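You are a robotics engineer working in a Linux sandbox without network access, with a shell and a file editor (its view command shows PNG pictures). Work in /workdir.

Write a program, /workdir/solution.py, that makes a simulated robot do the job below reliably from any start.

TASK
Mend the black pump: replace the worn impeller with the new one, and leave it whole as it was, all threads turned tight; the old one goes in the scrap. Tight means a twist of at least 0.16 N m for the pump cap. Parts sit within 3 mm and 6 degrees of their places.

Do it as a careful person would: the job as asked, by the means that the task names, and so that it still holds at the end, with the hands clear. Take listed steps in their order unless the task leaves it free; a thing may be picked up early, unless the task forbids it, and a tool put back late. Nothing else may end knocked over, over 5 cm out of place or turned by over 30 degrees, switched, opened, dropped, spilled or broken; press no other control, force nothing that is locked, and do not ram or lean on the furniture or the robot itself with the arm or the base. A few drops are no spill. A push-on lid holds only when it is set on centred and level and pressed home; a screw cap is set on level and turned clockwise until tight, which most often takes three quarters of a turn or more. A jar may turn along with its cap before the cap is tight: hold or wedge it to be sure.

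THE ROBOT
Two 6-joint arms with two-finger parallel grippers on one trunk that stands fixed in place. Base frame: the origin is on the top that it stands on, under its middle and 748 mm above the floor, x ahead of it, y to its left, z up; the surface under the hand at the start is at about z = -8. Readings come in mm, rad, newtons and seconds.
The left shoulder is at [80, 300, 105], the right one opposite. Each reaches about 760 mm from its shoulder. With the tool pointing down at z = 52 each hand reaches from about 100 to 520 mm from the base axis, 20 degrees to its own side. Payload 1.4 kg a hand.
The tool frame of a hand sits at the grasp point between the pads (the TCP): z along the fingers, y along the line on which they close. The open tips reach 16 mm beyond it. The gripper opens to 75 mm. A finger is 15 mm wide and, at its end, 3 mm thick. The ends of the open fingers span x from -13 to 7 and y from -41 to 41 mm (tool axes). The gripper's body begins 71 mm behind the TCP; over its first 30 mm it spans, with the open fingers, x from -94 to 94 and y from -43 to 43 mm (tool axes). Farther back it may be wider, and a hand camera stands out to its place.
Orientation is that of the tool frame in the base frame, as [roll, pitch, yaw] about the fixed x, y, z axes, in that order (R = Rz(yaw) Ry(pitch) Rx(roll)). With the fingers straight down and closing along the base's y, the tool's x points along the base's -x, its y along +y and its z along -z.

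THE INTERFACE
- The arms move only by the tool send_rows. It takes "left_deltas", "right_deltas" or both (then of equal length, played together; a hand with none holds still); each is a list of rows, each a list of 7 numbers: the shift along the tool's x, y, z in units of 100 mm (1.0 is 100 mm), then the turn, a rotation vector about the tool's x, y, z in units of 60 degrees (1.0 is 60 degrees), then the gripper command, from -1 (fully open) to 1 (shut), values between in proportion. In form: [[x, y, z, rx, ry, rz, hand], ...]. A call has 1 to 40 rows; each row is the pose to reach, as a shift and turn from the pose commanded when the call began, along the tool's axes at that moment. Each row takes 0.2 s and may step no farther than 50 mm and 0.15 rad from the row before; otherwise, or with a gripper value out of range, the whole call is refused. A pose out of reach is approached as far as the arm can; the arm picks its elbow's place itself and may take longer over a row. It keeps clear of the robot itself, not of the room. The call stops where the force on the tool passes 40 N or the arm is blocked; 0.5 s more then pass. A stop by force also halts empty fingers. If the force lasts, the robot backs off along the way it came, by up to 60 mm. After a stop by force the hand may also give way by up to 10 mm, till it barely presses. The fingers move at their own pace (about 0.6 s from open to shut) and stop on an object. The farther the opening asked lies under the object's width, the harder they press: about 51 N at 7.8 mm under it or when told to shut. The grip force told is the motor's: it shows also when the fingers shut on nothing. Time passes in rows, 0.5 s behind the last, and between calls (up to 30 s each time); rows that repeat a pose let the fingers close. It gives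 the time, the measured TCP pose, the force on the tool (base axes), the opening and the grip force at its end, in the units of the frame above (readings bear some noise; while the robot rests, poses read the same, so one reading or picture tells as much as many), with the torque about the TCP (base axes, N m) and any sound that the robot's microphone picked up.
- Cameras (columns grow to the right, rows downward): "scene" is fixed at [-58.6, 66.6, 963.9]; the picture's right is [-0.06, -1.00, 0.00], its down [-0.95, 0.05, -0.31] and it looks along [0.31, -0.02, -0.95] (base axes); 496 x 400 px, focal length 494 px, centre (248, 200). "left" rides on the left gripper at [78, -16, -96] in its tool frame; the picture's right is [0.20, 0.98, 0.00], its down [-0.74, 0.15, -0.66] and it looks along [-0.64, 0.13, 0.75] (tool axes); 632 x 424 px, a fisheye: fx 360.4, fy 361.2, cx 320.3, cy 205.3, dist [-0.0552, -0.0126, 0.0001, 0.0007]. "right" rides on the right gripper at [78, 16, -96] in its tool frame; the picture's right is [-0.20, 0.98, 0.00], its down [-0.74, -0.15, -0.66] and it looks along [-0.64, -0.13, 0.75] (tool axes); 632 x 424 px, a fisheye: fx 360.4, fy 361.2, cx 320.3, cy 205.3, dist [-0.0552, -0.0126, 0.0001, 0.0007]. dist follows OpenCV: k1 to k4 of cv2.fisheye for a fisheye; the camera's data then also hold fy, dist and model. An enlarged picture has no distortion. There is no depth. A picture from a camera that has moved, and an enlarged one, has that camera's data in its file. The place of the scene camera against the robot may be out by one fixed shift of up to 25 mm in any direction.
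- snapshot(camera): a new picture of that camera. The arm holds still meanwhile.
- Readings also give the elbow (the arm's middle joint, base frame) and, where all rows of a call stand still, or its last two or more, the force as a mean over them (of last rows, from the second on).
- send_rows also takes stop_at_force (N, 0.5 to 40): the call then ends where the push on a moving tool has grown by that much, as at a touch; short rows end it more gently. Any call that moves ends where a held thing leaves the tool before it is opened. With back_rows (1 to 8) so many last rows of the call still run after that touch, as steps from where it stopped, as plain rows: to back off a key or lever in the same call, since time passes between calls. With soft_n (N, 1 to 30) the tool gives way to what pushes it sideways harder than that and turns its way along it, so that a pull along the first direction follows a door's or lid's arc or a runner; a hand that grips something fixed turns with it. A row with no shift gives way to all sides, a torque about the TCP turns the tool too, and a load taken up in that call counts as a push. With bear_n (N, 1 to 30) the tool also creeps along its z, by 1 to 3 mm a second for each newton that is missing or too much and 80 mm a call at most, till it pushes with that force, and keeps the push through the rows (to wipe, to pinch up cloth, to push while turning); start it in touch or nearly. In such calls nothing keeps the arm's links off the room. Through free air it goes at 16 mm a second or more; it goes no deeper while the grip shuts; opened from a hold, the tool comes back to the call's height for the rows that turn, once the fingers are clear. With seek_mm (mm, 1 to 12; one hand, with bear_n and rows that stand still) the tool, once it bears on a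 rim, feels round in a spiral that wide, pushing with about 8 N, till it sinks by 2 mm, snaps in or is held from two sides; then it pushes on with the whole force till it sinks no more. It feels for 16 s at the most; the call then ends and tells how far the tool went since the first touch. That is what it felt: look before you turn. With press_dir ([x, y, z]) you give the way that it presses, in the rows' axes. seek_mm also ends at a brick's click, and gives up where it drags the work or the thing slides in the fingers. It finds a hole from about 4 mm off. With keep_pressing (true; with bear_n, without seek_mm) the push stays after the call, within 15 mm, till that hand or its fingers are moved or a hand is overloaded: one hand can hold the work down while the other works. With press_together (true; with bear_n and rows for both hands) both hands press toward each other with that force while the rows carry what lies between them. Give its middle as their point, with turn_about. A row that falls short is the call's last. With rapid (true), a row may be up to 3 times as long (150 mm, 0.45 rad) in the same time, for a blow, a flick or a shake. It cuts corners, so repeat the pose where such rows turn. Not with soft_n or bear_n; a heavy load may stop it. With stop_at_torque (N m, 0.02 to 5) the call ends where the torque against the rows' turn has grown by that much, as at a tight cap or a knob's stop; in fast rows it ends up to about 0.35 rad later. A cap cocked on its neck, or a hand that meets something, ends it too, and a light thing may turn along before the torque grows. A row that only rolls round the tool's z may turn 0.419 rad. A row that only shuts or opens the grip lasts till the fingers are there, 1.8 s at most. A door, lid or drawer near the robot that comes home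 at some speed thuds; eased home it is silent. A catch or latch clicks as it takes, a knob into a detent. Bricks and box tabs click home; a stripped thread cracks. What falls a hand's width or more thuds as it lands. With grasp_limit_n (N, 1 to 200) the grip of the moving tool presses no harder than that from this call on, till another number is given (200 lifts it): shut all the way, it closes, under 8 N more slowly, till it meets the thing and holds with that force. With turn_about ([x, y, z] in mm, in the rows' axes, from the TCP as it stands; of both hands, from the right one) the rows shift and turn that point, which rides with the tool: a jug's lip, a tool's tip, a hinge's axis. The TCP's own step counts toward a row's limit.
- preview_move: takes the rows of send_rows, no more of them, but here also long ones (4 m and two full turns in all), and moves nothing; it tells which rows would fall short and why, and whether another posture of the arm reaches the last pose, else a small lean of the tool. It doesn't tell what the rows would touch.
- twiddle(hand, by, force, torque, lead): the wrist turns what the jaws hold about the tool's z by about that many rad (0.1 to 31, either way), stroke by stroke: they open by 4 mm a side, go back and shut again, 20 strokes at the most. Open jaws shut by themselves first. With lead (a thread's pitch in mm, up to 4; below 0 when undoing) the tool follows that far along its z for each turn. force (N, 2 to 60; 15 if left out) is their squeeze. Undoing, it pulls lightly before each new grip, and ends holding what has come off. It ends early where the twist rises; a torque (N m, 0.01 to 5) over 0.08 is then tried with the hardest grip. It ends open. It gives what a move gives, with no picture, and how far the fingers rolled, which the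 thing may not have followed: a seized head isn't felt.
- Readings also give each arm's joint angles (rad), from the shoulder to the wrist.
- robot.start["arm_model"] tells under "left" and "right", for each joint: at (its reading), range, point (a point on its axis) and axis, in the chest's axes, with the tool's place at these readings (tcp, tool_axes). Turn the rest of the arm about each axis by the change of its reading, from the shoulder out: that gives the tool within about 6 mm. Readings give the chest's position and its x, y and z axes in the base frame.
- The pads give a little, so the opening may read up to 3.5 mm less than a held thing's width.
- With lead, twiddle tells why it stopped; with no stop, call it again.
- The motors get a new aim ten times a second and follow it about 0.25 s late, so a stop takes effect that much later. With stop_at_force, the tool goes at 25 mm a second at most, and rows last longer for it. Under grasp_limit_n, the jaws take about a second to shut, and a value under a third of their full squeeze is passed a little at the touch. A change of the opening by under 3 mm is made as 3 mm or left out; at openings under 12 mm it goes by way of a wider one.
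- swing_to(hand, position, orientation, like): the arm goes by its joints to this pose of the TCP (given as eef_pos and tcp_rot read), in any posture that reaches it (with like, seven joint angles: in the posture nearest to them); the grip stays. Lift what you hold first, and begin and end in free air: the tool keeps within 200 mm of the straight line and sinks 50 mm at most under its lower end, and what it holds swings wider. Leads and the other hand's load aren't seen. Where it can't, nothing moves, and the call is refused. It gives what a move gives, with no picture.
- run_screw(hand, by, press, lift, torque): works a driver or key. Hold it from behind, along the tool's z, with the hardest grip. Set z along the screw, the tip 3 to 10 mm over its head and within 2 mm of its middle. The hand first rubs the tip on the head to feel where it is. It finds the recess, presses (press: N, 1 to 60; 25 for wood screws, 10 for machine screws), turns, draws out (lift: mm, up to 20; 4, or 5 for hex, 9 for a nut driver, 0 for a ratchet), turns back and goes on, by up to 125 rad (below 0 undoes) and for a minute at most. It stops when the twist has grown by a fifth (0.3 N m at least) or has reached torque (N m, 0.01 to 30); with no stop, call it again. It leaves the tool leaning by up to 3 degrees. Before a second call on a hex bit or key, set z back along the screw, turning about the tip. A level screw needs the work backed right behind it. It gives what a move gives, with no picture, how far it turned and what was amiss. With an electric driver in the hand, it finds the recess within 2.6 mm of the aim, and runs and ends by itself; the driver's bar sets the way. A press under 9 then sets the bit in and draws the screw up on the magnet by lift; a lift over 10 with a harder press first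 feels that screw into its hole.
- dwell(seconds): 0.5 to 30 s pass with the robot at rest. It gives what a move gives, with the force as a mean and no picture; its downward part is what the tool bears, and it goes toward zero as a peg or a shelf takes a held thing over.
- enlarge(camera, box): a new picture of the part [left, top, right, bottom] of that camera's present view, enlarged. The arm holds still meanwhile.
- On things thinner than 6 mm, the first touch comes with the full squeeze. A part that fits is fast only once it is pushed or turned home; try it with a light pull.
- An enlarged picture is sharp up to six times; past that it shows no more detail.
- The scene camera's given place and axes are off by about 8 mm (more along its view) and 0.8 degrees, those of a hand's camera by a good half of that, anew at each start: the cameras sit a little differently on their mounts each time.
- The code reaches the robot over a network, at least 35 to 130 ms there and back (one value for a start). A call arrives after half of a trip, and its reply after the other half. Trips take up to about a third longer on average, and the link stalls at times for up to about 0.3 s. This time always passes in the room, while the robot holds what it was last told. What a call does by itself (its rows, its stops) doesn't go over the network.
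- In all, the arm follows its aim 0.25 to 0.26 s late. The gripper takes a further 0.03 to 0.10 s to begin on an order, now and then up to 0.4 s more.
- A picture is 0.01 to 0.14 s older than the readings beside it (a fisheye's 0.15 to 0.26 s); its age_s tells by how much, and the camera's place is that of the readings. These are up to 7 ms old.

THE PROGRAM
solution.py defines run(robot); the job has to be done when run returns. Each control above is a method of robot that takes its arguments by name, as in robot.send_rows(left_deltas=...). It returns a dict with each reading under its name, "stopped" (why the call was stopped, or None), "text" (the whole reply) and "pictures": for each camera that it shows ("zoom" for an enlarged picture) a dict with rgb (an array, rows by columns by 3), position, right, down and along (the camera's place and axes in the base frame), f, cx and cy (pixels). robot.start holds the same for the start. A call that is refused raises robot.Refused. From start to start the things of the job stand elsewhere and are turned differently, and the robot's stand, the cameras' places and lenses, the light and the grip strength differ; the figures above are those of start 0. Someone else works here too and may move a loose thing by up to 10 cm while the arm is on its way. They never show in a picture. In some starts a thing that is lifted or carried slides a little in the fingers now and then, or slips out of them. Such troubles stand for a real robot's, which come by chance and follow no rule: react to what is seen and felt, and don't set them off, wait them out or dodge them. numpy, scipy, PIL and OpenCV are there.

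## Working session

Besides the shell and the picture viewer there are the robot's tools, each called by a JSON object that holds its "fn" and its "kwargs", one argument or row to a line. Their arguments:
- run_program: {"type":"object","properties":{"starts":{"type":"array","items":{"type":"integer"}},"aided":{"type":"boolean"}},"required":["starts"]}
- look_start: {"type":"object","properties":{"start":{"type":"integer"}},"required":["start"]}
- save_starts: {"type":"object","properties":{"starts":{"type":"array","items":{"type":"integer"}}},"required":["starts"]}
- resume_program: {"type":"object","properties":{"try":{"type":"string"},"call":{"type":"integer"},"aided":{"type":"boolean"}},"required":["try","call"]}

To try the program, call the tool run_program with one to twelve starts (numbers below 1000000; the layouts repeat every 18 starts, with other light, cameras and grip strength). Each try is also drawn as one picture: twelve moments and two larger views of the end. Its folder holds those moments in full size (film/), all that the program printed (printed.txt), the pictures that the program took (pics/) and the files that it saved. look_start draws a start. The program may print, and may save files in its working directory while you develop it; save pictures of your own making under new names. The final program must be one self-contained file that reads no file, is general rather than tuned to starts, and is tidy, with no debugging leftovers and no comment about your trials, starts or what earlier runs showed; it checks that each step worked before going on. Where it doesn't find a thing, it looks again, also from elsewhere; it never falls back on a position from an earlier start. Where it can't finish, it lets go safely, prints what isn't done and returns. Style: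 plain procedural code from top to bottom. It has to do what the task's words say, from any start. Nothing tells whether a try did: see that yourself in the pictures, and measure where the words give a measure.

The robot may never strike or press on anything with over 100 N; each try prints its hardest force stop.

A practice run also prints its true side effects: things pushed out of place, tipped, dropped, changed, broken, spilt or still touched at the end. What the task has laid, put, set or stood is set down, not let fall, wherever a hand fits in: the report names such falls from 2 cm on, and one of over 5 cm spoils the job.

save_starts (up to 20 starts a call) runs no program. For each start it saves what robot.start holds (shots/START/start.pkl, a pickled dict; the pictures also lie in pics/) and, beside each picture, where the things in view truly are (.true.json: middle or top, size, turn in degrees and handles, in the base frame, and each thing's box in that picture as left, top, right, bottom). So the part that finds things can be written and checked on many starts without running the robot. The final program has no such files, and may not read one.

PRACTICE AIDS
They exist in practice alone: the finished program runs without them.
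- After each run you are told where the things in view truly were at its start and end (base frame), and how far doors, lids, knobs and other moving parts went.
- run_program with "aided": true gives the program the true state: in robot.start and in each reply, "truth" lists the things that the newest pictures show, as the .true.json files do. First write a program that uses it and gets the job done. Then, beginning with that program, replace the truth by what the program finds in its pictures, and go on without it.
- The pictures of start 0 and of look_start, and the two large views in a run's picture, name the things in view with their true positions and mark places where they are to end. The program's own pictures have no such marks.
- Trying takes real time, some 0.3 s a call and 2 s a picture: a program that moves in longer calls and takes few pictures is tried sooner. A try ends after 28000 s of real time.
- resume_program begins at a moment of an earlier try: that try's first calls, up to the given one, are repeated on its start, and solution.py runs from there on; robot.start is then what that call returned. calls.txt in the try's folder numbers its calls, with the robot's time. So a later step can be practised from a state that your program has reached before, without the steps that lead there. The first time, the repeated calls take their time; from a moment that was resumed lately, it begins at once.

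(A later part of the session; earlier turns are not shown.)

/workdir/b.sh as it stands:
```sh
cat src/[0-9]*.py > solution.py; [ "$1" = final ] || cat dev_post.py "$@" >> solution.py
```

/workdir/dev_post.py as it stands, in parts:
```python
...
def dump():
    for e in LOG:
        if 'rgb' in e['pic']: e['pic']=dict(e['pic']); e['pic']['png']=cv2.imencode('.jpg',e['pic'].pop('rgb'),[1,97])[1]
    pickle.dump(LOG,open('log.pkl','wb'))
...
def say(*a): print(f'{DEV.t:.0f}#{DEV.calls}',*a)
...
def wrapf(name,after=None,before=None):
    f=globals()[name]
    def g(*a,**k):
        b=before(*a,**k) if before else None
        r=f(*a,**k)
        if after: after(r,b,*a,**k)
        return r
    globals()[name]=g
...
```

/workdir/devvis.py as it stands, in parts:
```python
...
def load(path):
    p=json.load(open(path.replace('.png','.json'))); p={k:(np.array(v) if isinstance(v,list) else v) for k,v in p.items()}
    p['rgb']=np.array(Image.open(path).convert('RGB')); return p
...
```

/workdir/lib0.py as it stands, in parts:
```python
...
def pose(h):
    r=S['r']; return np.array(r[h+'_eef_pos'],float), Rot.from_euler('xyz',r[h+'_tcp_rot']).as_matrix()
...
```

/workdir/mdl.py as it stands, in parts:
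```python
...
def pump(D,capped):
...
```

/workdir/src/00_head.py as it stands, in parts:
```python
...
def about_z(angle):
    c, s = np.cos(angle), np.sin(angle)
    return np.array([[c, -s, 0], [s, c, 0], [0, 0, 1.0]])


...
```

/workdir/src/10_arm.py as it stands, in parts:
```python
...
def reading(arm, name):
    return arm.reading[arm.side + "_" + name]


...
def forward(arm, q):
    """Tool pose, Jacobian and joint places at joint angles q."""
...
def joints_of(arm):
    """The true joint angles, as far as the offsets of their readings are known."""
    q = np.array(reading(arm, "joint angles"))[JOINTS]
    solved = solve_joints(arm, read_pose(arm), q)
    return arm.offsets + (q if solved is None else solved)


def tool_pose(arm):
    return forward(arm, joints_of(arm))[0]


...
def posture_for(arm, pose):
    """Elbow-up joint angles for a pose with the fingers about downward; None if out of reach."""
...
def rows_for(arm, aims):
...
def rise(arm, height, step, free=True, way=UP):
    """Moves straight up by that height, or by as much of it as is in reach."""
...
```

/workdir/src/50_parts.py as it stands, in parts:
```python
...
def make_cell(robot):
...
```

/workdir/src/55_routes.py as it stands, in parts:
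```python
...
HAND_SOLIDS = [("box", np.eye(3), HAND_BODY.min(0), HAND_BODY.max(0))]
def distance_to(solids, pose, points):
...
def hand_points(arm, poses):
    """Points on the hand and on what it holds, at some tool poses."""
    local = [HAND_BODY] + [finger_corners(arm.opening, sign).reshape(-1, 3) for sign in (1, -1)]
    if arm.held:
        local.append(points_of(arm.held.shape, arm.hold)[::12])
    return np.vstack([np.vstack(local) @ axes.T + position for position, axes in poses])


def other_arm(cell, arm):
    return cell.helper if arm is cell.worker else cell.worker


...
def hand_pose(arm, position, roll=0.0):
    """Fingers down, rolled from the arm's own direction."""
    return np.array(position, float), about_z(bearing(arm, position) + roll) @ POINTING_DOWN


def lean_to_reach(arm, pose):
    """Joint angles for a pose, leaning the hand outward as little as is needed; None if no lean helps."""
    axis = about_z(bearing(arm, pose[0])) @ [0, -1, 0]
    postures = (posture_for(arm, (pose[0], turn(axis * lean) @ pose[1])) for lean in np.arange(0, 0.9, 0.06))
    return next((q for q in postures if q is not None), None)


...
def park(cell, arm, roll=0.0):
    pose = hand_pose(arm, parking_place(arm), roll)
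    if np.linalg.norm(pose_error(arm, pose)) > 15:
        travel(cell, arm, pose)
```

View /workdir/runs/074_start139/film.png

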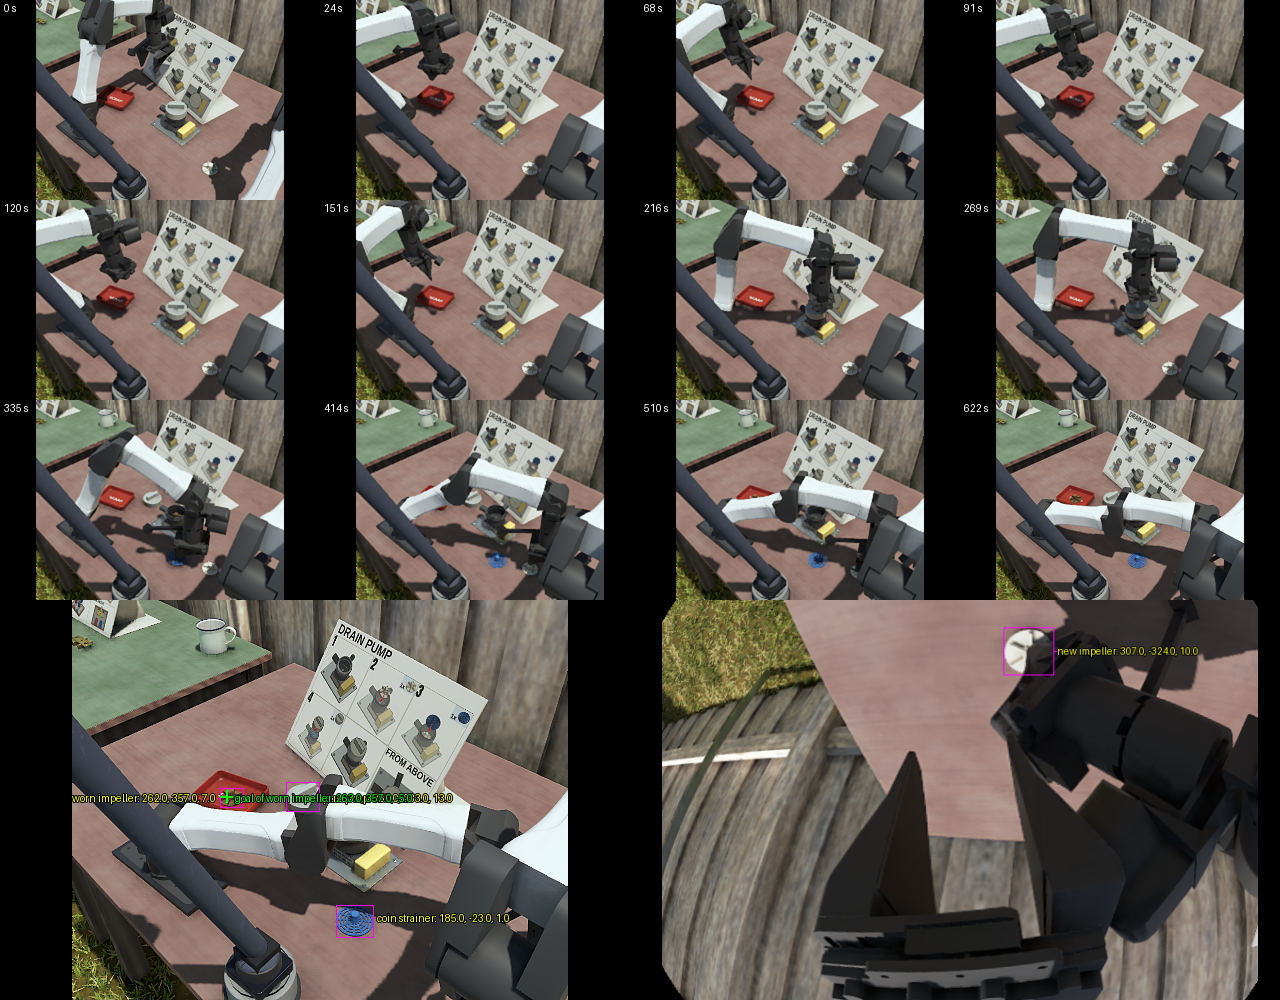

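```bash
cd /workdir; ls runs/074_start139; grep -v preview runs/074_start139/calls.txt | cut -c1-170 | tail -90; cat dev_post.py
```

```text
calls.txt
film
film.png
pics
printed.txt
solution.py
300 410.9 s send_rows
301 411.8 s send_rows
302 412.6 s send_rows
303 413.5 s send_rows
304 414.4 s send_rows
305 415.2 s send_rows
306 416.1 s send_rows
307 417.0 s send_rows
308 418.1 s dwell
309 418.3 s enlarge
310 419.6 s send_rows
311 420.5 s send_rows
312 421.3 s send_rows
313 422.2 s send_rows
314 423.1 s send_rows
315 423.9 s send_rows
316 424.8 s send_rows
317 425.6 s send_rows
318 426.5 s send_rows
319 429.6 s send_rows
320 430.6 s send_rows
321 431.5 s send_rows
322 432.4 s send_rows
323 433.2 s send_rows
324 434.5 s send_rows
325 436.0 s send_rows
326 437.2 s dwell
327 437.4 s enlarge
355 444.4 s send_rows
356 445.7 s send_rows
357 446.5 s send_rows
384 453.2 s send_rows
385 454.5 s send_rows
386 455.3 s send_rows
413 462.0 s send_rows
414 463.1 s send_rows
415 464.2 s send_rows
442 471.0 s send_rows
443 472.3 s send_rows
444 473.2 s send_rows
471 479.9 s send_rows
472 481.1 s send_rows
473 482.0 s send_rows
500 489.0 s send_rows
501 490.0 s send_rows
528 497.1 s send_rows
529 498.1 s send_rows
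556 505.4 s send_rows
557 506.3 s send_rows
584 513.4 s send_rows
585 514.3 s send_rows
612 521.2 s send_rows
613 522.3 s send_rows
614 523.2 s send_rows
634 529.2 s send_rows
635 530.2 s send_rows
636 531.1 s send_rows
637 532.2 s send_rows
657 538.3 s send_rows
658 539.3 s send_rows
659 540.2 s send_rows
660 541.2 s send_rows
680 547.5 s send_rows
681 548.5 s send_rows
682 549.4 s send_rows
683 550.3 s send_rows
859 581.4 s send_rows
860 582.4 s send_rows
861 583.2 s send_rows
862 584.2 s send_rows
876 589.2 s send_rows
877 590.2 s send_rows
878 591.0 s send_rows
879 592.0 s send_rows
893 596.7 s send_rows
894 597.6 s send_rows
895 598.5 s send_rows
896 599.5 s send_rows
909 604.1 s send_rows
910 605.0 s send_rows
911 605.9 s send_rows
912 606.9 s send_rows
925 611.4 s send_rows
926 612.5 s send_rows
927 613.4 s send_rows
928 614.3 s send_rows
935 617.8 s send_rows
936 618.7 s send_rows
937 619.7 s send_rows
938 620.6 s send_rows


# ---- development helpers
import pickle,time,traceback,zlib
np.set_printoptions(precision=1,suppress=True,linewidth=200)
LOG=[]; DEV=SimpleNamespace(cell=None,T={},t=0,calls=0,keep=True)
def rel(a,b):
    p,R=compose(inverse(a),b); return f"{p}{np.degrees(turn_vector(R))}"
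def dump():
    for e in LOG:
        if 'rgb' in e['pic']: e['pic']=dict(e['pic']); e['pic']['png']=cv2.imencode('.jpg',e['pic'].pop('rgb'),[1,97])[1]
    pickle.dump(LOG,open('log.pkl','wb'))
class Spy:
    def __init__(s,r): s.r=r; s.start=r.start; s.Refused=r.Refused; s.see(r.start)
    def see(s,r):
        DEV.t=r.get('time_s',DEV.t)
        for t in r.get('truth') or []:
            o=DEV.T.get(t['name']); DEV.T[t['name']]=t
            if o and 'centre' in t and DEV.cell and t['name'] in NAMES.values() and not any(a.held and NAMES[a.held.name]==t['name'] for a in DEV.cell.arms) and np.linalg.norm(np.subtract(o['centre'],t['centre']))>12:
                say('MOVED',t['name'],o['centre'],t['centre'],t['tilt'])
        if r.get('stopped'): say('STOP',r['stopped'].split('): ')[-1][:60].split(';')[0])
        if r.get('sound'): say('SOUND',r['sound'])
        if 'out of reach' in r.get('text','') and 'time_s' in r: say('OOR',r['text'][r['text'].find('out of reach')+48:][:80].replace('\n',' '))
        return r
    def __getattr__(s,n):
        def f(**k):
            DEV.calls+=1; r=getattr(s.r,n)(**k)
            if n=='preview_move' and 'every row is in reach' not in r['text'] and DEV.calls>getattr(DEV,'lp',-9)+1: say('preview',r['text'][30:110].replace('\n',' '))
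            if n=='preview_move' and 'every row is in reach' not in r['text']: DEV.lp=DEV.calls
            return r if n=='preview_move' else s.see(r)
        return f
NAMES={'cap':'pump cap','strainer':'coin strainer','worn impeller':'worn impeller','new impeller':'new impeller','scrap tray':'scrap','leaflet':'leaflet','pump':'pump cap'}
def say(*a): print(f'{DEV.t:.0f}#{DEV.calls}',*a)
def tz(th):
    t=DEV.T.get(NAMES[th.name]); return t and f"T{[int(x) for x in t['centre']]}y{t['yaw']:.0f}t{t['tilt']}"
def wrapf(name,after=None,before=None):
    f=globals()[name]
    def g(*a,**k):
        b=before(*a,**k) if before else None
        r=f(*a,**k)
        if after: after(r,b,*a,**k)
        return r
    globals()[name]=g
def _mv(v,b,p,*a): v.entry=dict(tag='',pic=p,items=[],t=DEV.t,truth=list(DEV.T.values())); LOG.append(v.entry)
wrapf('make_view',_mv)
wrapf('look',lambda v,b,arm,box=None:v.entry.update(side=arm.side,tool=tool_pose(arm),pose=v.pose,q=joints_of(arm),gap=reading(arm,'finger_gap')))
def _loc(r,b,view,shape,pose,*a,**k):
    n=next((t.name for t in DEV.cell.things if t.shape is shape),'?')
    if n=='pump' and shape.edges[:,2].max()>90: n='capped'
    view.entry['items'].append((n,r[0],r[1]))
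    if r[1]<.48 and 'confirm' not in ''.join(traceback.format_stack()): say('low',n,round(r[1],2),'pic',len(LOG)-1)
wrapf('locate',_loc)
wrapf('make_cell',lambda c,b,r:setattr(DEV,'cell',c))
wrapf('locate_fingers',lambda r,b,*a:say('fingers',round(r[1],2)))
wrapf('survey_pump',lambda r,b,cell,arm:say('pump',arm.side,cell.pump.pose[0],np.degrees(arm.offsets)))
wrapf('check_hold',lambda r,b,arm:say('hold',arm.held.name[:4],rel(b,arm.hold),tz(arm.held)),lambda arm:arm.hold)
wrapf('grasp',None,lambda cell,arm,th:say('take',arm.side,th.name,tz(th)))
wrapf('note_place',lambda r,b,cell,th,p:say('found',th.name,p[0],f'y{np.degrees(heading(p[1])):.0f}t{np.degrees(tilt_of(p[1])):.0f}',tz(th)))
wrapf('confirm',lambda r,b,cell,v,th,p:r[1]>.4 and say(' confirm',th.name[:4],r[0][0],f't{np.degrees(tilt_of(r[0][1])):.0f}',round(r[1],2),'pic',len(LOG)-1))
wrapf('panorama',lambda r,b,cell,arm,p:say('panorama',arm.side,p,len(r),'to pic',len(LOG)-1))
wrapf('close_on',None,lambda arm,th:th.name!='cap' and say(' at',rel(tool_pose(arm),th.pose).split(']')[0]))
wrapf('let_go',lambda r,b,arm,*a:say('let go',b.name,b.pose[0],tz(b)),lambda arm,*a:arm.held)
wrapf('press',lambda r,b,arm,f:say(' press',f,in_pump(DEV.cell,arm)[0],reading(arm,'wrist_force')[2],tz(arm.held)))
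wrapf('turn_tight',lambda r,b,cell,arm:r and say(' tight',reading(arm,'wrist_torque')[2],tz(cell.cap)))
wrapf('comes_off',lambda r,b,arm:say(' off?',round(tool_pose(arm)[0][2]-b,1)),lambda arm:tool_pose(arm)[0][2])
wrapf('check_seated',lambda r,b,cell,arm,th,s:say('seated',rel(cell.pump.pose,LOG[-1]['items'][-1][1]),round(LOG[-1]['items'][-1][2],2),tz(th)))
wrapf('back_off',None,lambda c:say('BACK OFF pic',len(LOG)-1))
def checkpoint(cell,name):
    r=cell.robot; R=[a.reading for a in cell.arms]; cell.robot=None
    for a in cell.arms: a.robot=None; a.reading={k:v for k,v in a.reading.items() if k!='pictures'}
    pickle.dump(cell,open(f'cell_{DEV.calls}.pkl','wb')); cell.robot=r
    for a,x in zip(cell.arms,R): a.robot=r; a.reading=x
wrapf('lift_clear',lambda r,b,cell,arm:checkpoint(cell,''))
def resume(run,call,skip,scenario=None,stop=99):
    global make_cell,persist
    DEV.width=200
    def make_cell(robot):
        c=pickle.load(open(f'/workdir/runs/{run}/cell_{call}.pkl','rb')); c.robot=robot; DEV.cell=c; DEV.calls=call
        for a in c.arms: a.robot=robot
        for t,f in zip(c.things,FRESH(robot).things):
            t.__dict__.setdefault('left_at',t.pose[0]); [t.__dict__.setdefault(k,v) for k,v in f.__dict__.items()]
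            if t is not c.pump and t is not c.stand: u=t.grip is t.under; t.shape,t.top,t.under,t.tint,t.grain=f.shape,f.top,f.under,f.tint,f.grain; t.grip=t.under if u else t.top
        DEV.cell=c
        if scenario: scenario(c)
        return c
    p=persist; n=[0]
    def persist(c,*a):
        n[0]+=1
        return True if n[0]<=skip or n[0]>stop else p(c,*a)
FRESH=make_cell
def drop(cell,x,y):
    arm=cell.worker; th=arm.held; p,R=tool_pose(arm); d=cell.pump.pose[0]+cell.pump.pose[1]@[x,y,0]-held_pose(arm)[0]; d[2]=0
    move_straight(arm,(p+d,R),5); th.pose=held_pose(arm); th.left_at=th.pose[0]; set_opening(arm,45); th.lost=True; cell.robot.dwell(seconds=2); cell.robot.snapshot(camera=arm.side); say('DROP',th.name,x,y,tz(th)); back_off(cell)
PERSIST=persist
def drops(cell,places):
    th=cell.worker.held
    for x,y in places:
        drop(cell,x,y); checkpoint(cell,'')
        def again(cell): fetch(cell,th,True); hover_over_pump(cell,cell.worker); rise(cell.worker,12,10)
        ok=PERSIST(cell,again); say('RECOVERED' if ok else 'Error FAILED')
        if not ok: break
_run=run
def run(robot):
    import io,contextlib
    buf=io.StringIO(); t0=time.time(); c0=time.process_time()
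    try:
        with contextlib.redirect_stdout(buf):
            try: _run(Spy(robot))
            except Exception: print('CRASH',traceback.format_exc()[-900:])
    finally:
        dump(); text=buf.getvalue(); open('dev.txt','w').write(text)
        L=text.split('\n'); keys=('Setback','STOP','MOVED','DROP','OOR','Not done','mended','CRASH','Error','RECOV')
        print(' | '.join(l[:110] for l in L if any(k in l for k in keys))[:DEV.__dict__.get('width',420)],f'[{time.time()-t0:.0f}s cpu {time.process_time()-c0:.0f}, {sum(" press 9" in l for l in L)} pecks, {len(LOG)} pics]')
```

```bash
cd /workdir && cat > x_139.py <<'EOF'
def _send(r,b,arm,aims):
    if DEV.calls>318: say('send',arm.side,'aim',forward(arm,aims[-1])[0][0],'got',tool_pose(arm)[0],'q',np.round(joints_of(arm),2).tolist(),'read',reading(arm,'joint angles'),arm.reading['text'][:200].replace('\n',' '))
wrapf('send',_send)
def passes_own_body(arm, path):
    rows = rows_for(arm, path[::-1][::len(path) // 40 + 1][::-1])
    t=arm.robot.preview_move(**rows)["text"]
    if DEV.calls>318: say('PV',len(rows),t[:500].replace('\n',' '))
    if DEV.calls>420 and 'every row' not in t: raise RuntimeError('enough')
    return "every row is in reach" in t
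EOF
sh b.sh x_139.py
```

```text
(no output)
```

{"fn": "run_program", "kwargs": {
  "starts": [139],
  "aided": true
}}

```text
start 139: the program ran to its end; ended at 468 s after 421 calls; force stops 0; side effects: pump impeller is still touched; picture: runs/075_start139/film.png
truly, at the start (base frame, mm): new impeller middle [225.0, -121.0, 3.0], turned 110.0 degrees; pump cap middle [298.0, 73.0, 86.0], turned 128.0 degrees; scrap tray top [263.0, 357.0, -5.0], turned -77.0 degrees; leaflet middle [516.0, 184.0, 124.0], turned -105.0 degrees; scrap middle [263.0, 357.0, 4.0], turned -77.0 degrees
truly, at the end (base frame, mm): new impeller middle [223.0, -119.0, 4.0], turned 110.0 degrees; coin strainer middle [185.0, -21.0, 1.0], turned -115.0 degrees; pump cap middle [350.0, 233.0, 13.0], turned -9.0 degrees; scrap tray top [263.0, 357.0, -5.0], turned -77.0 degrees; leaflet middle [516.0, 184.0, 124.0], turned -105.0 degrees
418#311 OOR row 2 (row 2: the arm would meet the other arm; short by 5.0 mm and 0.035 rad) r | 419#312 OOR row 1 (row 1: the arm would meet the other arm; short by 13.0 mm and 0.052 rad)  | 420#313 OOR row 1 (row 1: the arm would meet the other arm; short by 14.0 mm and 0.052 rad)  | 420#314 OOR row 1 (row 1: the arm would meet the other arm; short by 14.0 mm and 0.052 rad)  | 421#315 OOR row 1 (row 1: the arm would  [449s cpu 70, 0 pecks, 45 pics]
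```

```bash
cd /workdir; grep -n "" runs/075_start139/dev.txt | sed -n '/take left new/,$p' | cut -c1-420 | awk 'NR<=34 || /send|Setback/' | head -70
```

```text
31:402#299 take left new impeller T[225, -121, 3]y110t0
32:418#311 OOR row 2 (row 2: the arm would meet the other arm; short by 5.0 mm and 0.035 rad) r
33:419#312 OOR row 1 (row 1: the arm would meet the other arm; short by 13.0 mm and 0.052 rad) 
34:420#313 OOR row 1 (row 1: the arm would meet the other arm; short by 14.0 mm and 0.052 rad) 
35:420#314 OOR row 1 (row 1: the arm would meet the other arm; short by 14.0 mm and 0.052 rad) 
36:421#315 OOR row 1 (row 1: the arm would meet the other arm; short by 15.0 mm and 0.052 rad) 
37:422#316 OOR row 1 (row 1: the arm would meet the other arm; short by 15.0 mm and 0.052 rad) 
38:423#317 OOR row 1 (row 1: the arm would meet the other arm; short by 15.0 mm and 0.052 rad) 
39:424#318 OOR row 1 (row 1: the arm would meet the other arm; short by 15.0 mm and 0.052 rad) 
40:425#319 OOR row 1 (row 1: the arm would meet the other arm; short by 15.0 mm and 0.052 rad) 
41:425#319 send left aim [ 229.2 -114.9   39.4] got [ 232.3 -114.2   53.6] q [1.18, 0.93, 0.75, 1.41, 1.57, -0.01] read [1.176, 0.946, 0.0, 0.757, 1.428, 1.58, 0.045] time_s: 424.8 left_eef_pos: [230.1, -109.3, 45.5] left_tcp_rot: [3.133, 0.01, 2.011] left_wrist_force: [-4.0, 10.3, -1.9] left_wrist_torque: [-0.03, -0.12, 0.06] left_finger_gap: 24.8 left_grip_force:
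42:427#322 OOR row 1 (row 1: the arm would meet the other arm; short by 15.0 mm and 0.035 rad) 
43:427#322 send left aim [ 222.8 -117.9   34. ] got [ 232.3 -114.2   53.6] q [1.18, 0.93, 0.75, 1.41, 1.57, -0.01] read [1.176, 0.946, 0.0, 0.757, 1.428, 1.58, 0.045] time_s: 427.4 left_eef_pos: [230.1, -109.3, 45.5] left_tcp_rot: [3.133, 0.01, 2.011] left_wrist_force: [-3.1, 9.9, -2.6] left_wrist_torque: [0.01, -0.03, 0.03] left_finger_gap: 24.8 left_grip_force: 0
44:428#323 OOR row 1 (row 1: the arm would meet the other arm; short by 21.0 mm and 0.052 rad) 
45:428#323 send left aim [ 224.3 -117.    33.8] got [ 232.3 -114.2   53.6] q [1.18, 0.93, 0.75, 1.41, 1.57, -0.01] read [1.176, 0.946, 0.0, 0.757, 1.428, 1.58, 0.045] time_s: 428.2 left_eef_pos: [230.1, -109.3, 45.5] left_tcp_rot: [3.133, 0.01, 2.011] left_wrist_force: [-3.7, 10.0, -2.1] left_wrist_torque: [-0.05, -0.05, 0.07] left_finger_gap: 24.8 left_grip_force:
46:429#324 OOR row 1 (row 1: the arm would meet the other arm; short by 21.0 mm and 0.052 rad) 
47:429#324 send left aim [ 224.3 -117.    33.8] got [ 232.3 -114.2   53.6] q [1.18, 0.93, 0.75, 1.41, 1.57, -0.01] read [1.176, 0.946, 0.0, 0.757, 1.428, 1.58, 0.045] time_s: 429.1 left_eef_pos: [230.1, -109.3, 45.5] left_tcp_rot: [3.133, 0.01, 2.011] left_wrist_force: [-2.7, 10.5, -2.3] left_wrist_torque: [-0.03, -0.12, 0.03] left_finger_gap: 24.8 left_grip_force:
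48:430#325 OOR row 1 (row 1: the arm would meet the other arm; short by 22.0 mm and 0.052 rad) 
49:430#325 send left aim [ 224.3 -117.    33.8] got [ 232.3 -114.2   53.6] q [1.18, 0.93, 0.75, 1.41, 1.57, -0.01] read [1.176, 0.946, 0.0, 0.757, 1.428, 1.58, 0.045] time_s: 429.9 left_eef_pos: [230.1, -109.3, 45.5] left_tcp_rot: [3.133, 0.01, 2.011] left_wrist_force: [-3.1, 9.6, -2.1] left_wrist_torque: [0.01, -0.07, 0.04] left_finger_gap: 24.8 left_grip_force: 0
50:431#326 OOR row 1 (row 1: the arm would meet the other arm; short by 22.0 mm and 0.052 rad) 
51:431#326 send left aim [ 224.3 -117.    33.8] got [ 232.3 -114.2   53.6] q [1.18, 0.93, 0.75, 1.41, 1.57, -0.01] read [1.176, 0.946, 0.0, 0.757, 1.428, 1.58, 0.045] time_s: 430.8 left_eef_pos: [230.1, -109.3, 45.5] left_tcp_rot: [3.133, 0.01, 2.011] left_wrist_force: [-3.1, 10.4, -2.4] left_wrist_torque: [-0.01, -0.07, 0.03] left_finger_gap: 24.8 left_grip_force:
52:432#327 OOR row 1 (row 1: the arm would meet the other arm; short by 22.0 mm and 0.052 rad) 
53:432#327 send left aim [ 224.3 -117.    33.8] got [ 232.3 -114.2   53.6] q [1.18, 0.93, 0.75, 1.41, 1.57, -0.01] read [1.176, 0.946, 0.0, 0.757, 1.428, 1.58, 0.045] time_s: 431.8 left_eef_pos: [230.1, -109.3, 45.5] left_tcp_rot: [3.133, 0.01, 2.011] left_wrist_force: [-3.5, 9.6, -2.4] left_wrist_torque: [0.01, -0.07, 0.03] left_finger_gap: 24.8 left_grip_force: 0
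54:433#328 OOR row 1 (row 1: the arm would meet the other arm; short by 23.0 mm and 0.052 rad) 
55:433#328 send left aim [ 224.3 -117.    33.8] got [ 232.3 -114.2   53.6] q [1.18, 0.93, 0.75, 1.41, 1.57, -0.01] read [1.176, 0.946, 0.0, 0.757, 1.428, 1.58, 0.045] time_s: 432.7 left_eef_pos: [230.1, -109.3, 45.5] left_tcp_rot: [3.133, 0.01, 2.011] left_wrist_force: [-3.2, 9.5, -2.1] left_wrist_torque: [-0.02, -0.08, 0.01] left_finger_gap: 24.8 left_grip_force: 
56:434#329 OOR row 1 (row 1: the arm would meet the other arm; short by 23.0 mm and 0.052 rad) 
57:434#329 send left aim [ 224.3 -117.    33.8] got [ 232.3 -114.2   53.6] q [1.18, 0.93, 0.75, 1.41, 1.57, -0.01] read [1.176, 0.946, 0.0, 0.757, 1.428, 1.58, 0.045] time_s: 433.5 left_eef_pos: [230.1, -109.3, 45.5] left_tcp_rot: [3.133, 0.01, 2.011] left_wrist_force: [-3.8, 9.4, -1.1] left_wrist_torque: [-0.04, -0.08, 0.04] left_finger_gap: 24.8 left_grip_force: 
58:434#330 OOR row 1 (row 1: the arm would meet the other arm; short by 22.0 mm and 0.052 rad) 
59:434#330 send left aim [ 224.3 -117.    33.8] got [ 232.3 -114.2   53.6] q [1.18, 0.93, 0.75, 1.41, 1.57, -0.01] read [1.176, 0.946, 0.0, 0.757, 1.428, 1.58, 0.045] time_s: 434.4 left_eef_pos: [230.1, -109.3, 45.5] left_tcp_rot: [3.133, 0.01, 2.011] left_wrist_force: [-3.2, 9.2, -2.4] left_wrist_torque: [-0.01, -0.06, 0.02] left_finger_gap: 24.8 left_grip_force: 
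60:438#331 send left aim [ 222.4 -117.1   15.9] got [ 222.8 -115.7   29.7] q [1.19, 0.98, 0.75, 1.41, 1.56, 0.0] read [1.194, 1.004, 0.0, 0.756, 1.424, 1.574, 0.052] time_s: 437.6 left_eef_pos: [220.6, -110.4, 21.9] left_tcp_rot: [3.136, -0.04, 2.0] left_wrist_force: [0.1, 5.9, 2.7] left_wrist_torque: [-0.02, -0.02, -0.02] left_finger_gap: 24.8 left_grip_force: 0.
61:439#332 OOR row 1 (row 1: the arm would meet the other arm; short by 4.0 mm and 0.017 rad) r
62:439#332 send left aim [ 233.5 -117.4   40.9] got [ 224.6 -116.8   32. ] q [1.19, 0.99, 0.74, 1.41, 1.56, 0.01] read [1.19, 1.002, 0.0, 0.747, 1.426, 1.571, 0.056] time_s: 438.7 left_eef_pos: [222.4, -111.6, 24.1] left_tcp_rot: [3.14, -0.033, 2.009] left_wrist_force: [-1.3, 3.2, -0.8] left_wrist_torque: [0.05, -0.03, -0.01] left_finger_gap: 24.8 left_grip_force:
63:440#333 send left aim [ 234.2 -118.    31.2] got [ 229.3 -119.5   31.5] q [1.18, 0.98, 0.74, 1.39, 1.56, 0.01] read [1.183, 1.002, 0.0, 0.747, 1.408, 1.573, 0.058] time_s: 439.6 left_eef_pos: [227.0, -114.3, 23.5] left_tcp_rot: [3.138, -0.014, 2.016] left_wrist_force: [-0.2, -0.5, 0.5] left_wrist_torque: [0.0, 0.04, -0.01] left_finger_gap: 24.8 left_grip_force: 
64:440#334 send left aim [ 231.4 -110.7   28.3] got [ 229.4 -119.6   30.4] q [1.18, 0.98, 0.75, 1.39, 1.56, 0.0] read [1.183, 1.002, 0.0, 0.75, 1.403, 1.573, 0.056] time_s: 440.5 left_eef_pos: [227.1, -114.3, 22.4] left_tcp_rot: [3.138, -0.014, 2.014] left_wrist_force: [3.0, -8.5, 2.7] left_wrist_torque: [0.04, -0.01, 0.02] left_finger_gap: 24.8 left_grip_force: 
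65:441#335 send left aim [ 233.5 -115.8   33.4] got [ 229.8 -117.4   30.9] q [1.18, 0.99, 0.74, 1.4, 1.56, 0.01] read [1.18, 1.002, 0.0, 0.749, 1.412, 1.573, 0.056] time_s: 441.4 left_eef_pos: [227.5, -112.2, 22.9] left_tcp_rot: [3.138, -0.023, 2.018] left_wrist_force: [-2.1, 1.7, -1.1] left_wrist_torque: [-0.02, 0.0, 0.07] left_finger_gap: 24.8 left_grip_force: 
67:442#336 send left aim [ 229.8 -117.4   30.9] got [ 228.9 -118.2   30.9] q [1.18, 0.99, 0.74, 1.4, 1.56, 0.01] read [1.182, 1.002, 0.0, 0.75, 1.41, 1.571, 0.058] time_s: 442.2 left_eef_pos: [226.6, -113.0, 22.9] left_tcp_rot: [3.14, -0.021, 2.018] left_wrist_force: [0.2, -0.2, -0.3] left_wrist_torque: [0.02, -0.04, -0.03] left_finger_gap: 24.8 left_grip_force:
68:444#337 send left aim [ 229.8 -117.4   30.9] got [ 228.9 -118.2   30.9] q [1.18, 0.99, 0.74, 1.4, 1.56, 0.01] read [1.182, 1.002, 0.0, 0.75, 1.41, 1.571, 0.058] time_s: 443.5 left_eef_pos: [226.6, -113.0, 22.9] left_tcp_rot: [3.14, -0.021, 2.018] left_wrist_force: [1.1, -2.3, 0.1] left_mean force: [0.37, -1.65, 0.5] left_wrist_torque: [0.02, -0.02, -0.02] lef
70:445#338 send left aim [ 234.9 -129.7   48.8] got [ 228.  -117.1   34.7] q [1.18, 0.99, 0.71, 1.43, 1.56, 0.01] read [1.182, 1.012, 0.0, 0.716, 1.443, 1.571, 0.058] time_s: 444.8 left_eef_pos: [225.8, -112.0, 26.8] left_tcp_rot: [3.14, -0.029, 2.016] left_wrist_force: [-3.9, 9.5, -2.1] left_wrist_torque: [0.02, -0.04, -0.01] left_finger_gap: 14.9 left_grip_force:
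99:Setback: no clear way for the left arm
101:453#367 send left aim [ 228.2 -117.2   34.8] got [ 228.2 -117.2   34.8] q [1.18, 1.0, 0.7, 1.43, 1.56, 0.01] read [1.182, 1.016, 0.0, 0.71, 1.447, 1.571, 0.058] time_s: 452.6 left_eef_pos: [226.0, -112.1, 26.9] left_tcp_rot: [3.14, -0.031, 2.016] left_wrist_force: [-3.9, 9.0, -1.4] left_wrist_torque: [-0.02, -0.08, -0.06] left_finger_gap: 14.9 left_grip_force
103:454#368 send left aim [ 244.8 -157.8   55.8] got [ 227.8 -116.    32.1] q [1.18, 1.03, 0.66, 1.47, 1.56, 0.01] read [1.182, 1.045, 0.0, 0.667, 1.482, 1.571, 0.058] time_s: 453.9 left_eef_pos: [225.6, -110.9, 24.3] left_tcp_rot: [3.138, -0.052, 2.016] left_wrist_force: [-4.3, 9.1, -1.4] left_wrist_torque: [-0.04, -0.08, -0.01] left_finger_gap: 14.9 left_grip_forc
105:455#369 send right aim [ 208.8 -296.5  165.3] got [ 208.8 -297.7  165.7] q [0.03, -0.35, 1.94, 1.48, 1.58, 0.0] read [0.028, -0.347, 0.0, 1.937, 1.482, 1.583, 0.003] time_s: 454.8 left_eef_pos: [225.2, -110.2, 24.4] left_tcp_rot: [3.138, -0.058, 2.016] left_wrist_force: [-4.0, 9.8, -1.8] left_wrist_torque: [0.03, -0.07, -0.07] left_finger_gap: 14.9 left_grip_force
133:Setback: no clear way for the left arm
135:461#396 send left aim [ 227.8 -116.    32.1] got [ 227.4 -115.3   32.2] q [1.18, 1.03, 0.65, 1.48, 1.56, 0.01] read [1.182, 1.047, 0.0, 0.663, 1.487, 1.571, 0.058] time_s: 461.1 left_eef_pos: [225.2, -110.2, 24.4] left_tcp_rot: [3.138, -0.058, 2.016] left_wrist_force: [-4.5, 9.6, -1.7] left_mean force: [-3.52, 9.64, -1.43] left_wrist_torque: [-0.04, -0.05, -0.06
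137:462#397 send left aim [ 245.5 -159.1   45.8] got [ 227.7 -115.8   31.8] q [1.18, 1.07, 0.59, 1.52, 1.56, 0.01] read [1.182, 1.086, 0.0, 0.597, 1.531, 1.571, 0.058] time_s: 462.4 left_eef_pos: [225.5, -110.7, 24.1] left_tcp_rot: [3.138, -0.072, 2.018] left_wrist_force: [-3.5, 9.7, -1.4] left_wrist_torque: [0.0, -0.05, 0.0] left_finger_gap: 14.9 left_grip_force: 5
138:463#398 send right aim [ 208.8 -297.7  165.7] got [ 209.2 -299.5  165.5] q [0.03, -0.35, 1.94, 1.48, 1.59, 0.0] read [0.028, -0.347, 0.0, 1.937, 1.482, 1.593, 0.003] time_s: 463.3 left_eef_pos: [225.5, -110.7, 24.1] left_tcp_rot: [3.138, -0.072, 2.018] left_wrist_force: [-4.1, 9.2, -1.7] left_mean force: [-3.76, 9.34, -1.4] left_wrist_torque: [0.0, -0.05, -0.03] l
```

```bash
cd /workdir
sed -n '69,76p;102p' runs/075_start139/dev.txt | cut -c1-330; ls shots | head -3; ls shots/504 shots/504/pics; python3 - <<'EOF'
import json,glob,numpy as np
L={}
for s in range(500,598):
    d=L.setdefault(s%18,{})
    for f in glob.glob(f'/workdir/shots/{s}/pics/*.true.json'):
        j=json.load(open(f))
        for t in (j if isinstance(j,list) else j.get('things',[])): d.setdefault(t['name'],t)
print({k:v for k,v in L[0].items()})
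EOF
```

```text
445#338 OOR row 3 (row 3: the arm would meet the other arm; short by 3.0 mm and 0.0 rad) rig
445#338 send left aim [ 234.9 -129.7   48.8] got [ 228.  -117.1   34.7] q [1.18, 0.99, 0.71, 1.43, 1.56, 0.01] read [1.182, 1.012, 0.0, 0.716, 1.443, 1.571, 0.058] time_s: 444.8 left_eef_pos: [225.8, -112.0, 26.8] left_tcp_rot: [3.14, -0.029, 2.016] left_wrist_force: [-3.9, 9.5, -2.1] left_wrist_torque: [0.02, -0.04, -0.01] left
446#340 hold new  [ 0.1 -1.   0.4][-0.3  0.1  0.4] T[224, -121, 7]y110t0
446#341 PV 1 every row is in reach
446#342 preview w 1, 2, 3, 4 (row 1: the arm would meet the other arm; short by 25.0 mm and 0.05
446#342 PV 1 left hand would fall short: row 1, 2, 3, 4 (row 1: the arm would meet the other arm; short by 25.0 mm and 0.052 rad; another posture of the arm reaches the last pose)
446#343 PV 1 left hand would fall short: row 1, 2, 3, 4 (row 1: the arm would meet the other arm; short by 32.0 mm and 0.07 rad; another posture of the arm reaches the last pose)
446#344 PV 1 left hand would fall short: row 1, 2, 3, 4, 5 (row 1: the arm would meet the other arm; short by 32.0 mm and 0.07 rad; another posture of the arm reaches the last pose)
454#368 OOR row 3 (row 3: the arm would meet the other arm; short by 5.0 mm and 0.0 rad) rig
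0
1
10
shots/504:
pics
start.pkl

shots/504/pics:
000_left.json
000_left.png
000_left.true.json
000_right.json
000_right.png
000_right.true.json
000_scene.json
000_scene.png
000_scene.true.json
{'new impeller': {'name': 'new impeller', 'centre': [253.0, -163.0, 4.0], 'size': [48.0, 48.0, 24.0], 'yaw': 133.0, 'tilt': 0, 'foot_top_z': [-8.0, 16.0], 'box': [327, 264, 349, 286]}, 'pump cap': {'name': 'pump cap', 'centre': [287.0, 86.0, 86.0], 'size': [74.0, 74.0, 43.0], 'yaw': -56.0, 'tilt': 0, 'foot_top_z': [65.0, 108.0], 'box': [243, 169, 277, 204]}, 'scrap tray': {'name': 'scrap tray', 'top': [191.0, 251.0, -4.0], 'size': [124.0, 94.0], 'yaw': -117.0}, 'scrap': {'name': 'scrap', 'centre': [191.0, 251.0, 5.0], 'size': [130.0, 100.0, 25.0], 'yaw': -117.0, 'tilt': 0, 'foot_top_z': [-8.0, 17.0], 'box': [149, 154, 208, 218]}, 'leaflet': {'name': 'leaflet', 'centre': [571.0, 74.0, 125.0], 'size': [420.0, 193.0, 265.0], 'yaw': -102.0, 'tilt': 0, 'foot_top_z': [-8.0, 258.0], 'box': [249, 0, 456, 201]}}
```

```bash
cd /workdir && cat > layouts.py <<'EOF'
import json,glob,numpy as np,pickle
L={}
for s in range(500,598):
    d=L.setdefault(s%18,{})
    for f in glob.glob(f'/workdir/shots/{s}/pics/*.true.json'):
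        j=json.load(open(f))
        for t in (j if isinstance(j,list) else j.get('things',[])): d.setdefault(t['name'],t)
PY={}
import re
from types import SimpleNamespace
for f in sorted(glob.glob('/workdir/runs/06[14]_start*/cell_*.pkl')):
    s=int(re.search(r'start(\d+)',f).group(1))%18
    if s not in PY:
        c=pickle.load(open(f,'rb')); R=c.pump.pose[1]; PY[s]=np.degrees(np.arctan2(R[1,0],R[0,0]))
if __name__=='__main__':
  for k in sorted(L):
    d=L[k]; p=np.array(d['pump cap']['centre'][:2]); y=np.radians(PY[k]); R=np.array([[np.cos(y),-np.sin(y)],[np.sin(y),np.cos(y)]])
    loc=lambda q:np.round((np.array(q[:2])-p)@R).astype(int).tolist()
    B=sorted([np.array([59,300.]),np.array([59,-300.])],key=lambda b:np.linalg.norm(b-p))
    r=lambda q:[int(np.linalg.norm(np.array(q[:2])-b)) for b in B]
    g=lambda n:d[n]['centre'] if n in d else [np.nan]*2
    print(k,'pump',p,round(PY[k]),r(p),'| tray',loc(g('scrap')),r(g('scrap')) if 'scrap' in d else '', round((d['scrap']['yaw']-PY[k]+90)%180-90) if 'scrap' in d else '','| new',(loc(g('new impeller')),r(g('new impeller'))) if 'new impeller' in d else '','| leaf',loc(g('leaflet')),round(d['leaflet']['yaw']-PY[k]),'| robot',loc([0,0]))
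EOF
python3 layouts.py 2>/dev/null
```

```text
0 pump [287.  86.] -95 [312, 448] | tray [-156, -111] [140, 566] -22 | new ([251, -11], [502, 237]) | leaf [-14, 284] -7 | robot [112, -278]
1 pump [285.  82.] -96 [314, 443] | tray [-247, 6] [258, 677] 16 | new ([257, 107], [573, 328]) | leaf [-78, 251] 8 | robot [110, -275]
2 pump [ 298. -185.] -46 [265, 540] | tray [-176, -88] [187, 423] 20 | new ([-129, 36], [291, 406]) | leaf [118, 283] -6 | robot [-340, -85]
3 pump [ 402. -195.] -39 [358, 602] | tray [-179, -50] [248, 455] 17 | new ([155, -17], [452, 756]) | leaf [-48, 176] -5 | robot [-435, -103]
4 pump [ 343. -224.] -51 [293, 596] | tray [-263, 111] [407, 323] -18 | new ([49, -176], [191, 694]) | leaf [69, 290] -2 | robot [-389, -129]
5 pump [ 351. -176.] -47 [317, 558] | tray [-221, -102] [225, 389] 18 | new ([116, 87], [446, 663]) | leaf [33, 281] -3 | robot [-368, -136]
6 pump [ 246. -289.] -89 [187, 617] | tray [-155, -122] [175, 440] -5 | new ([170, 100], [329, 810]) | leaf [-33, 280] -2 | robot [-294, -240]
7 pump [ 311. -203.] -46 [270, 562] | tray [-182, 17] [275, 386] -19 | new ([258, -62], [409, 827]) | leaf [118, 224] -8 | robot [-362, -81]
8 pump [281. 121.] -128 [285, 475] | tray [-266, -7] [383, 740] -28 | new ([163, 80], [400, 305]) | leaf [-13, 306] 8 | robot [270, -145]
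9 pump [338. 151.] -133 [316, 530] | tray [-249, -82] [398, 790] 25 | new ([238, 16], [358, 294]) | leaf [-9, 226] 4 | robot [340, -145]
10 pump [282. 118.] -137 [287, 473] | tray [-201, 15] [384, 663] -24 | new ([173, 104], [411, 279]) | leaf [-48, 288] -11 | robot [287, -106]
11 pump [313.  73.] -97 [340, 451] | tray [-125, -123] [170, 531] -4 | new ([145, 44], [469, 359]) | leaf [102, 288] -18 | robot [109, -302]
12 pump [ 374. -180.] -48 [337, 574] | tray [-248, -135] [220, 388] -2 | new ([325, 4], [547, 896]) | leaf [27, 251] 16 | robot [-383, -159]
13 pump [298.  73.] -93 [329, 443] | tray [-282, -51] [211, 687] 16 | new ([198, -62], [452, 244]) | leaf [-123, 211] -12 | robot [90, -293]
14 pump [ 292. -264.] -51 [235, 610] | tray [-167, -43] [168, 470] 2 | new ([152, 0], [339, 757]) | leaf [16, 239] -13 | robot [-389, -61]
15 pump [ 381. -206.] -42 [335, 599] | tray [-274, -108] [204, 403] -30 | new ([136, 39], [450, 724]) | leaf [56, 292] -10 | robot [-420, -105]
16 pump [ 318. -154.] -84 [297, 522] | tray [-269, 78] [522, 357] -11 | new ([-89, 108], [433, 504]) | leaf [-62, 291] 2 | robot [-185, -301]
17 pump [ 353. -236.] -46 [300, 611] | tray [-233, -62] [208, 420] 25 | new ([-45, 116], [388, 546]) | leaf [-1, 287] 7 | robot [-415, -91]
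```

```bash
cd /workdir && cat > x_map.py <<'EOF'
def _run(robot):
    cell=make_cell(robot); out=[]
    for a in cell.arms: park(cell,a)
    for arm,sgn in ((cell.arms[0],-1),):
        for b in (0.9,1.0,1.1,1.2,1.3,1.4):
            for z in (25,70,120,165):
                for r in range(320,600,25):
                    p=np.r_[arm.base,z]+about_z(sgn*b)@[r,0,0]
                    q=lean_to_reach(arm,hand_pose(arm,p))
                    if q is None: continue
                    t=robot.r.preview_move(**rows_for(arm,[q]))['text']
                    out.append((arm.side,b,z,r,0,q,joints_of(other_arm(cell,arm)),t))
        for b in (-0.4,-1.2):
          for z in (25,70,120):
            for r in (100,115,130,145,160,180):
                for roll in (-1.4,0,1.4):
                    p=np.r_[arm.base,z]+about_z(b)@[r,0,0]
                    q=lean_to_reach(arm,hand_pose(arm,p,roll))
                    if q is None: continue
                    t=robot.r.preview_move(**rows_for(arm,[q]))['text']
                    out.append((arm.side,b,z,r,roll,q,joints_of(other_arm(cell,arm)),t))
    pickle.dump(out,open('map.pkl','wb'))
EOF
sh b.sh x_map.py
```

```text
(no output)
```

{"fn": "run_program", "kwargs": {
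  "starts": [139],
  "aided": true
}}

```text
start 139: the program ran to its end; ended at 79 s after 400 calls; force stops 0; side effects: none; picture: runs/076_start139/film.png
truly, at the start (base frame, mm): new impeller middle [225.0, -121.0, 3.0], turned 110.0 degrees; pump cap middle [298.0, 73.0, 86.0], turned 128.0 degrees; scrap tray top [263.0, 357.0, -5.0], turned -77.0 degrees; leaflet middle [516.0, 184.0, 124.0], turned -105.0 degrees; scrap middle [263.0, 357.0, 4.0], turned -77.0 degrees
truly, at the end (base frame, mm): new impeller middle [225.0, -121.0, 3.0], turned 110.0 degrees; pump cap middle [298.0, 73.0, 86.0], turned 128.0 degrees; scrap tray top [263.0, 357.0, -5.0], turned -77.0 degrees; scrap middle [263.0, 357.0, 4.0], turned -77.0 degrees; leaflet middle [516.0, 184.0, 124.0], turned -105.0 degrees
 [75s cpu 8, 0 pecks, 0 pics]
```

```bash
cd /workdir && cat > /tmp/m.py <<'EOF'
import pickle,glob
exec(''.join(open(f).read() for f in sorted(glob.glob('/workdir/src/[0-9]*.py'))))
st=pickle.load(open('/workdir/shots/504/start.pkl','rb'))
cell=make_cell(SimpleNamespace(start=st)); L,R=cell.arms
print(L.base,L.limits.tolist()); print(np.round(forward(L,posture_for(L,hand_pose(L,np.r_[L.base+(300,0),0])))[2]))
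M=pickle.load(open('/workdir/runs/076_start139/map.pkl','rb'))
import itertools
L.opening=25
for key,g in itertools.groupby(M,key=lambda m:m[1:3]):
    s=''
    for m in g:
        t=m[7]; c='.' if 'every row' in t else 'A' if 'other arm' in t else 'B' if 'body' in t else '?'
        gap=distance_to(HAND_SOLIDS,forward(R,m[6])[0],hand_points(L,[forward(L,m[5])[0]])).min()
        s+=f' {m[3]}{c}{gap:.0f}' if key[0]>0 else f' {m[3]}/{m[4]:.0f}{c}'
    print(key,s)
for r in range(150,480,30):
    print(r,max([z for z in range(0,260,5) if posture_for(L,hand_pose(L,np.r_[L.base+(r,0),z])) is not None],default=None),end='; ')
EOF
python3 /tmp/m.py
```

```text
[ 59.9 300. ] [[-2.58309, 3.01942], [-1.53589, 2.05949], [0.03491, 3.05433], [-1.53589, 1.53589], [0.03491, 3.10669], [-2.05949, 2.05949]]
[[ 60. 300.  64.]
 [ 80. 300. 105.]
 [177. 300. 350.]
 [404. 300. 240.]
 [443. 300. 166.]
 [404. 300. 131.]]
(0.9, 25)  320.201 345.181 370.162 395.145 420.130 445.119 470.116 495.117 520.115 545.115 570.116 595.114
(0.9, 70)  320.200 345.181 370.162 395.145 420.131 445.123 470.118 495.117 520.113 545.113 570.113 595.112
(0.9, 120)  320.199 345.179 370.160 395.148 420.138 445.129 470.122 495.117 520.115 545.115 570.115 595.114
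(0.9, 165)  320.202 345.186 370.171 395.153 420.141 445.131 470.123 495.117 520.116 545.115 570.112 595.111
(1.0, 25)  320.181 345.160 370.139 395.117 420.96 445.77 470.69 495.70 520.64 545.66 570.64 595.62
(1.0, 70)  320.181 345.160 370.138 395.117 420.96 445.84 470.73 495.70 520.62 545.60 570.59 595.55
(1.0, 120)  320.179 345.158 370.136 395.121 420.106 445.92 470.78 495.66 520.60 545.57 570.57 595.57
(1.0, 165)  320.183 345.165 370.148 395.127 420.110 445.94 470.80 495.68 520.62 545.57 570.58 595.54
(1.1, 25)  320.165 345.143 370.120 395.98 420.75 445.53 470.42 495.45 520.35 545.38 570.36 595.31
(1.1, 70)  320.165 345.143 370.120 395.98 420.75 445.62 470.48 495.44 520.32 545.29 570.24 595.13
(1.1, 120)  320.163 345.140 370.118 395.102 420.86 445.70 470.53 495.37 520.24 545.13 570.10 595.4
(1.1, 165)  320.167 345.148 370.130 395.108 420.90 445.73 470.56 495.39 520.27 545.11 570.1 595.2
(1.2, 25)  320.154 345.130 370.107 395.83 420.60 445A36 470A25 495A28 520A17 545A20 570A24 595A14
(1.2, 70)  320.153 345.130 370.106 395.83 420.60 445A45 470A31 495A27 520A14 545A11 570A8 595A0
(1.2, 120)  320.151 345.127 370.104 395.87 420.70 445.54 470.37 495.22 520.14 545.7 570.0 595.0
(1.2, 165)  320.155 345.136 370.117 395.93 420.75 445.57 470.39 495.21 520.9 545.0 570.0 595.0
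(1.3, 25)  320.146 345.122 370.97 395.73 420A49 445A25 470A13 495A16 520A5 545A8 570A12 595A1
(1.3, 70)  320.146 345.121 370.97 395.73 420A49 445A34 470A20 495A16 520A2 545A0 570A0 595A0
(1.3, 120)  320.142 345.118 370.94 395.77 420.60 445.43 470.26 495.10 520.2 545.0 570A0 595A0
(1.3, 165)  320.147 345.127 370.108 395.84 420.64 445.46 470.27 495.9 520.0 545.0 570.0 595A0
(1.4, 25)  320.143 345.118 370.93 395.68 420.43 445A18 470A7 495A9 520A0 545A2 570A5 595A0
(1.4, 70)  320.142 345.117 370.92 395.68 420.43 445.28 470.13 495A9 520A0 545A0 570A0 595A0
(1.4, 120)  320.139 345.114 370.89 395.71 420.54 445.36 470.20 495.3 520.0 545.0 570A0 595A0
(1.4, 165)  320.143 345.123 370.103 395.78 420.59 445.40 470.21 495.2 520.0 545.0 570.0 595.0
(-0.4, 25)  100/-1B 100/0B 100/1B 115/-1B 115/0B 115/1B 130/-1. 130/0B 130/1B 145/-1. 145/0B 145/1. 160/-1. 160/0B 160/1. 180/-1. 180/0. 180/1.
(-0.4, 70)  100/-1B 100/0B 100/1B 115/-1B 115/0B 115/1B 130/-1. 130/0B 130/1. 145/-1. 145/0. 145/1. 160/-1. 160/0. 160/1. 180/-1. 180/0. 180/1.
(-0.4, 120)  100/-1B 100/0. 100/1B 115/-1. 115/0. 115/1. 130/-1. 130/0. 130/1. 145/-1. 145/0. 145/1. 160/-1. 160/0. 160/1. 180/-1. 180/0. 180/1.
(-1.2, 25)  100/-1B 100/0B 100/1B 115/-1B 115/0B 115/1B 130/-1B 130/0B 130/1B 145/-1B 145/0B 145/1B 160/-1B 160/0B 160/1. 180/-1. 180/0. 180/1.
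(-1.2, 70)  100/-1B 100/0B 100/1B 115/-1B 115/0B 115/1B 130/-1B 130/0B 130/1B 145/-1B 145/0. 145/1. 160/-1. 160/0. 160/1. 180/-1. 180/0. 180/1.
(-1.2, 120)  100/-1B 100/0. 100/1B 115/-1. 115/0. 115/1. 130/-1. 130/0. 130/1. 145/-1. 145/0. 145/1. 160/-1. 160/0. 160/1. 180/-1. 180/0. 180/1.
150 155; 180 165; 210 165; 240 165; 270 165; 300 155; 330 145; 360 130; 390 110; 420 80; 450 40; 
```

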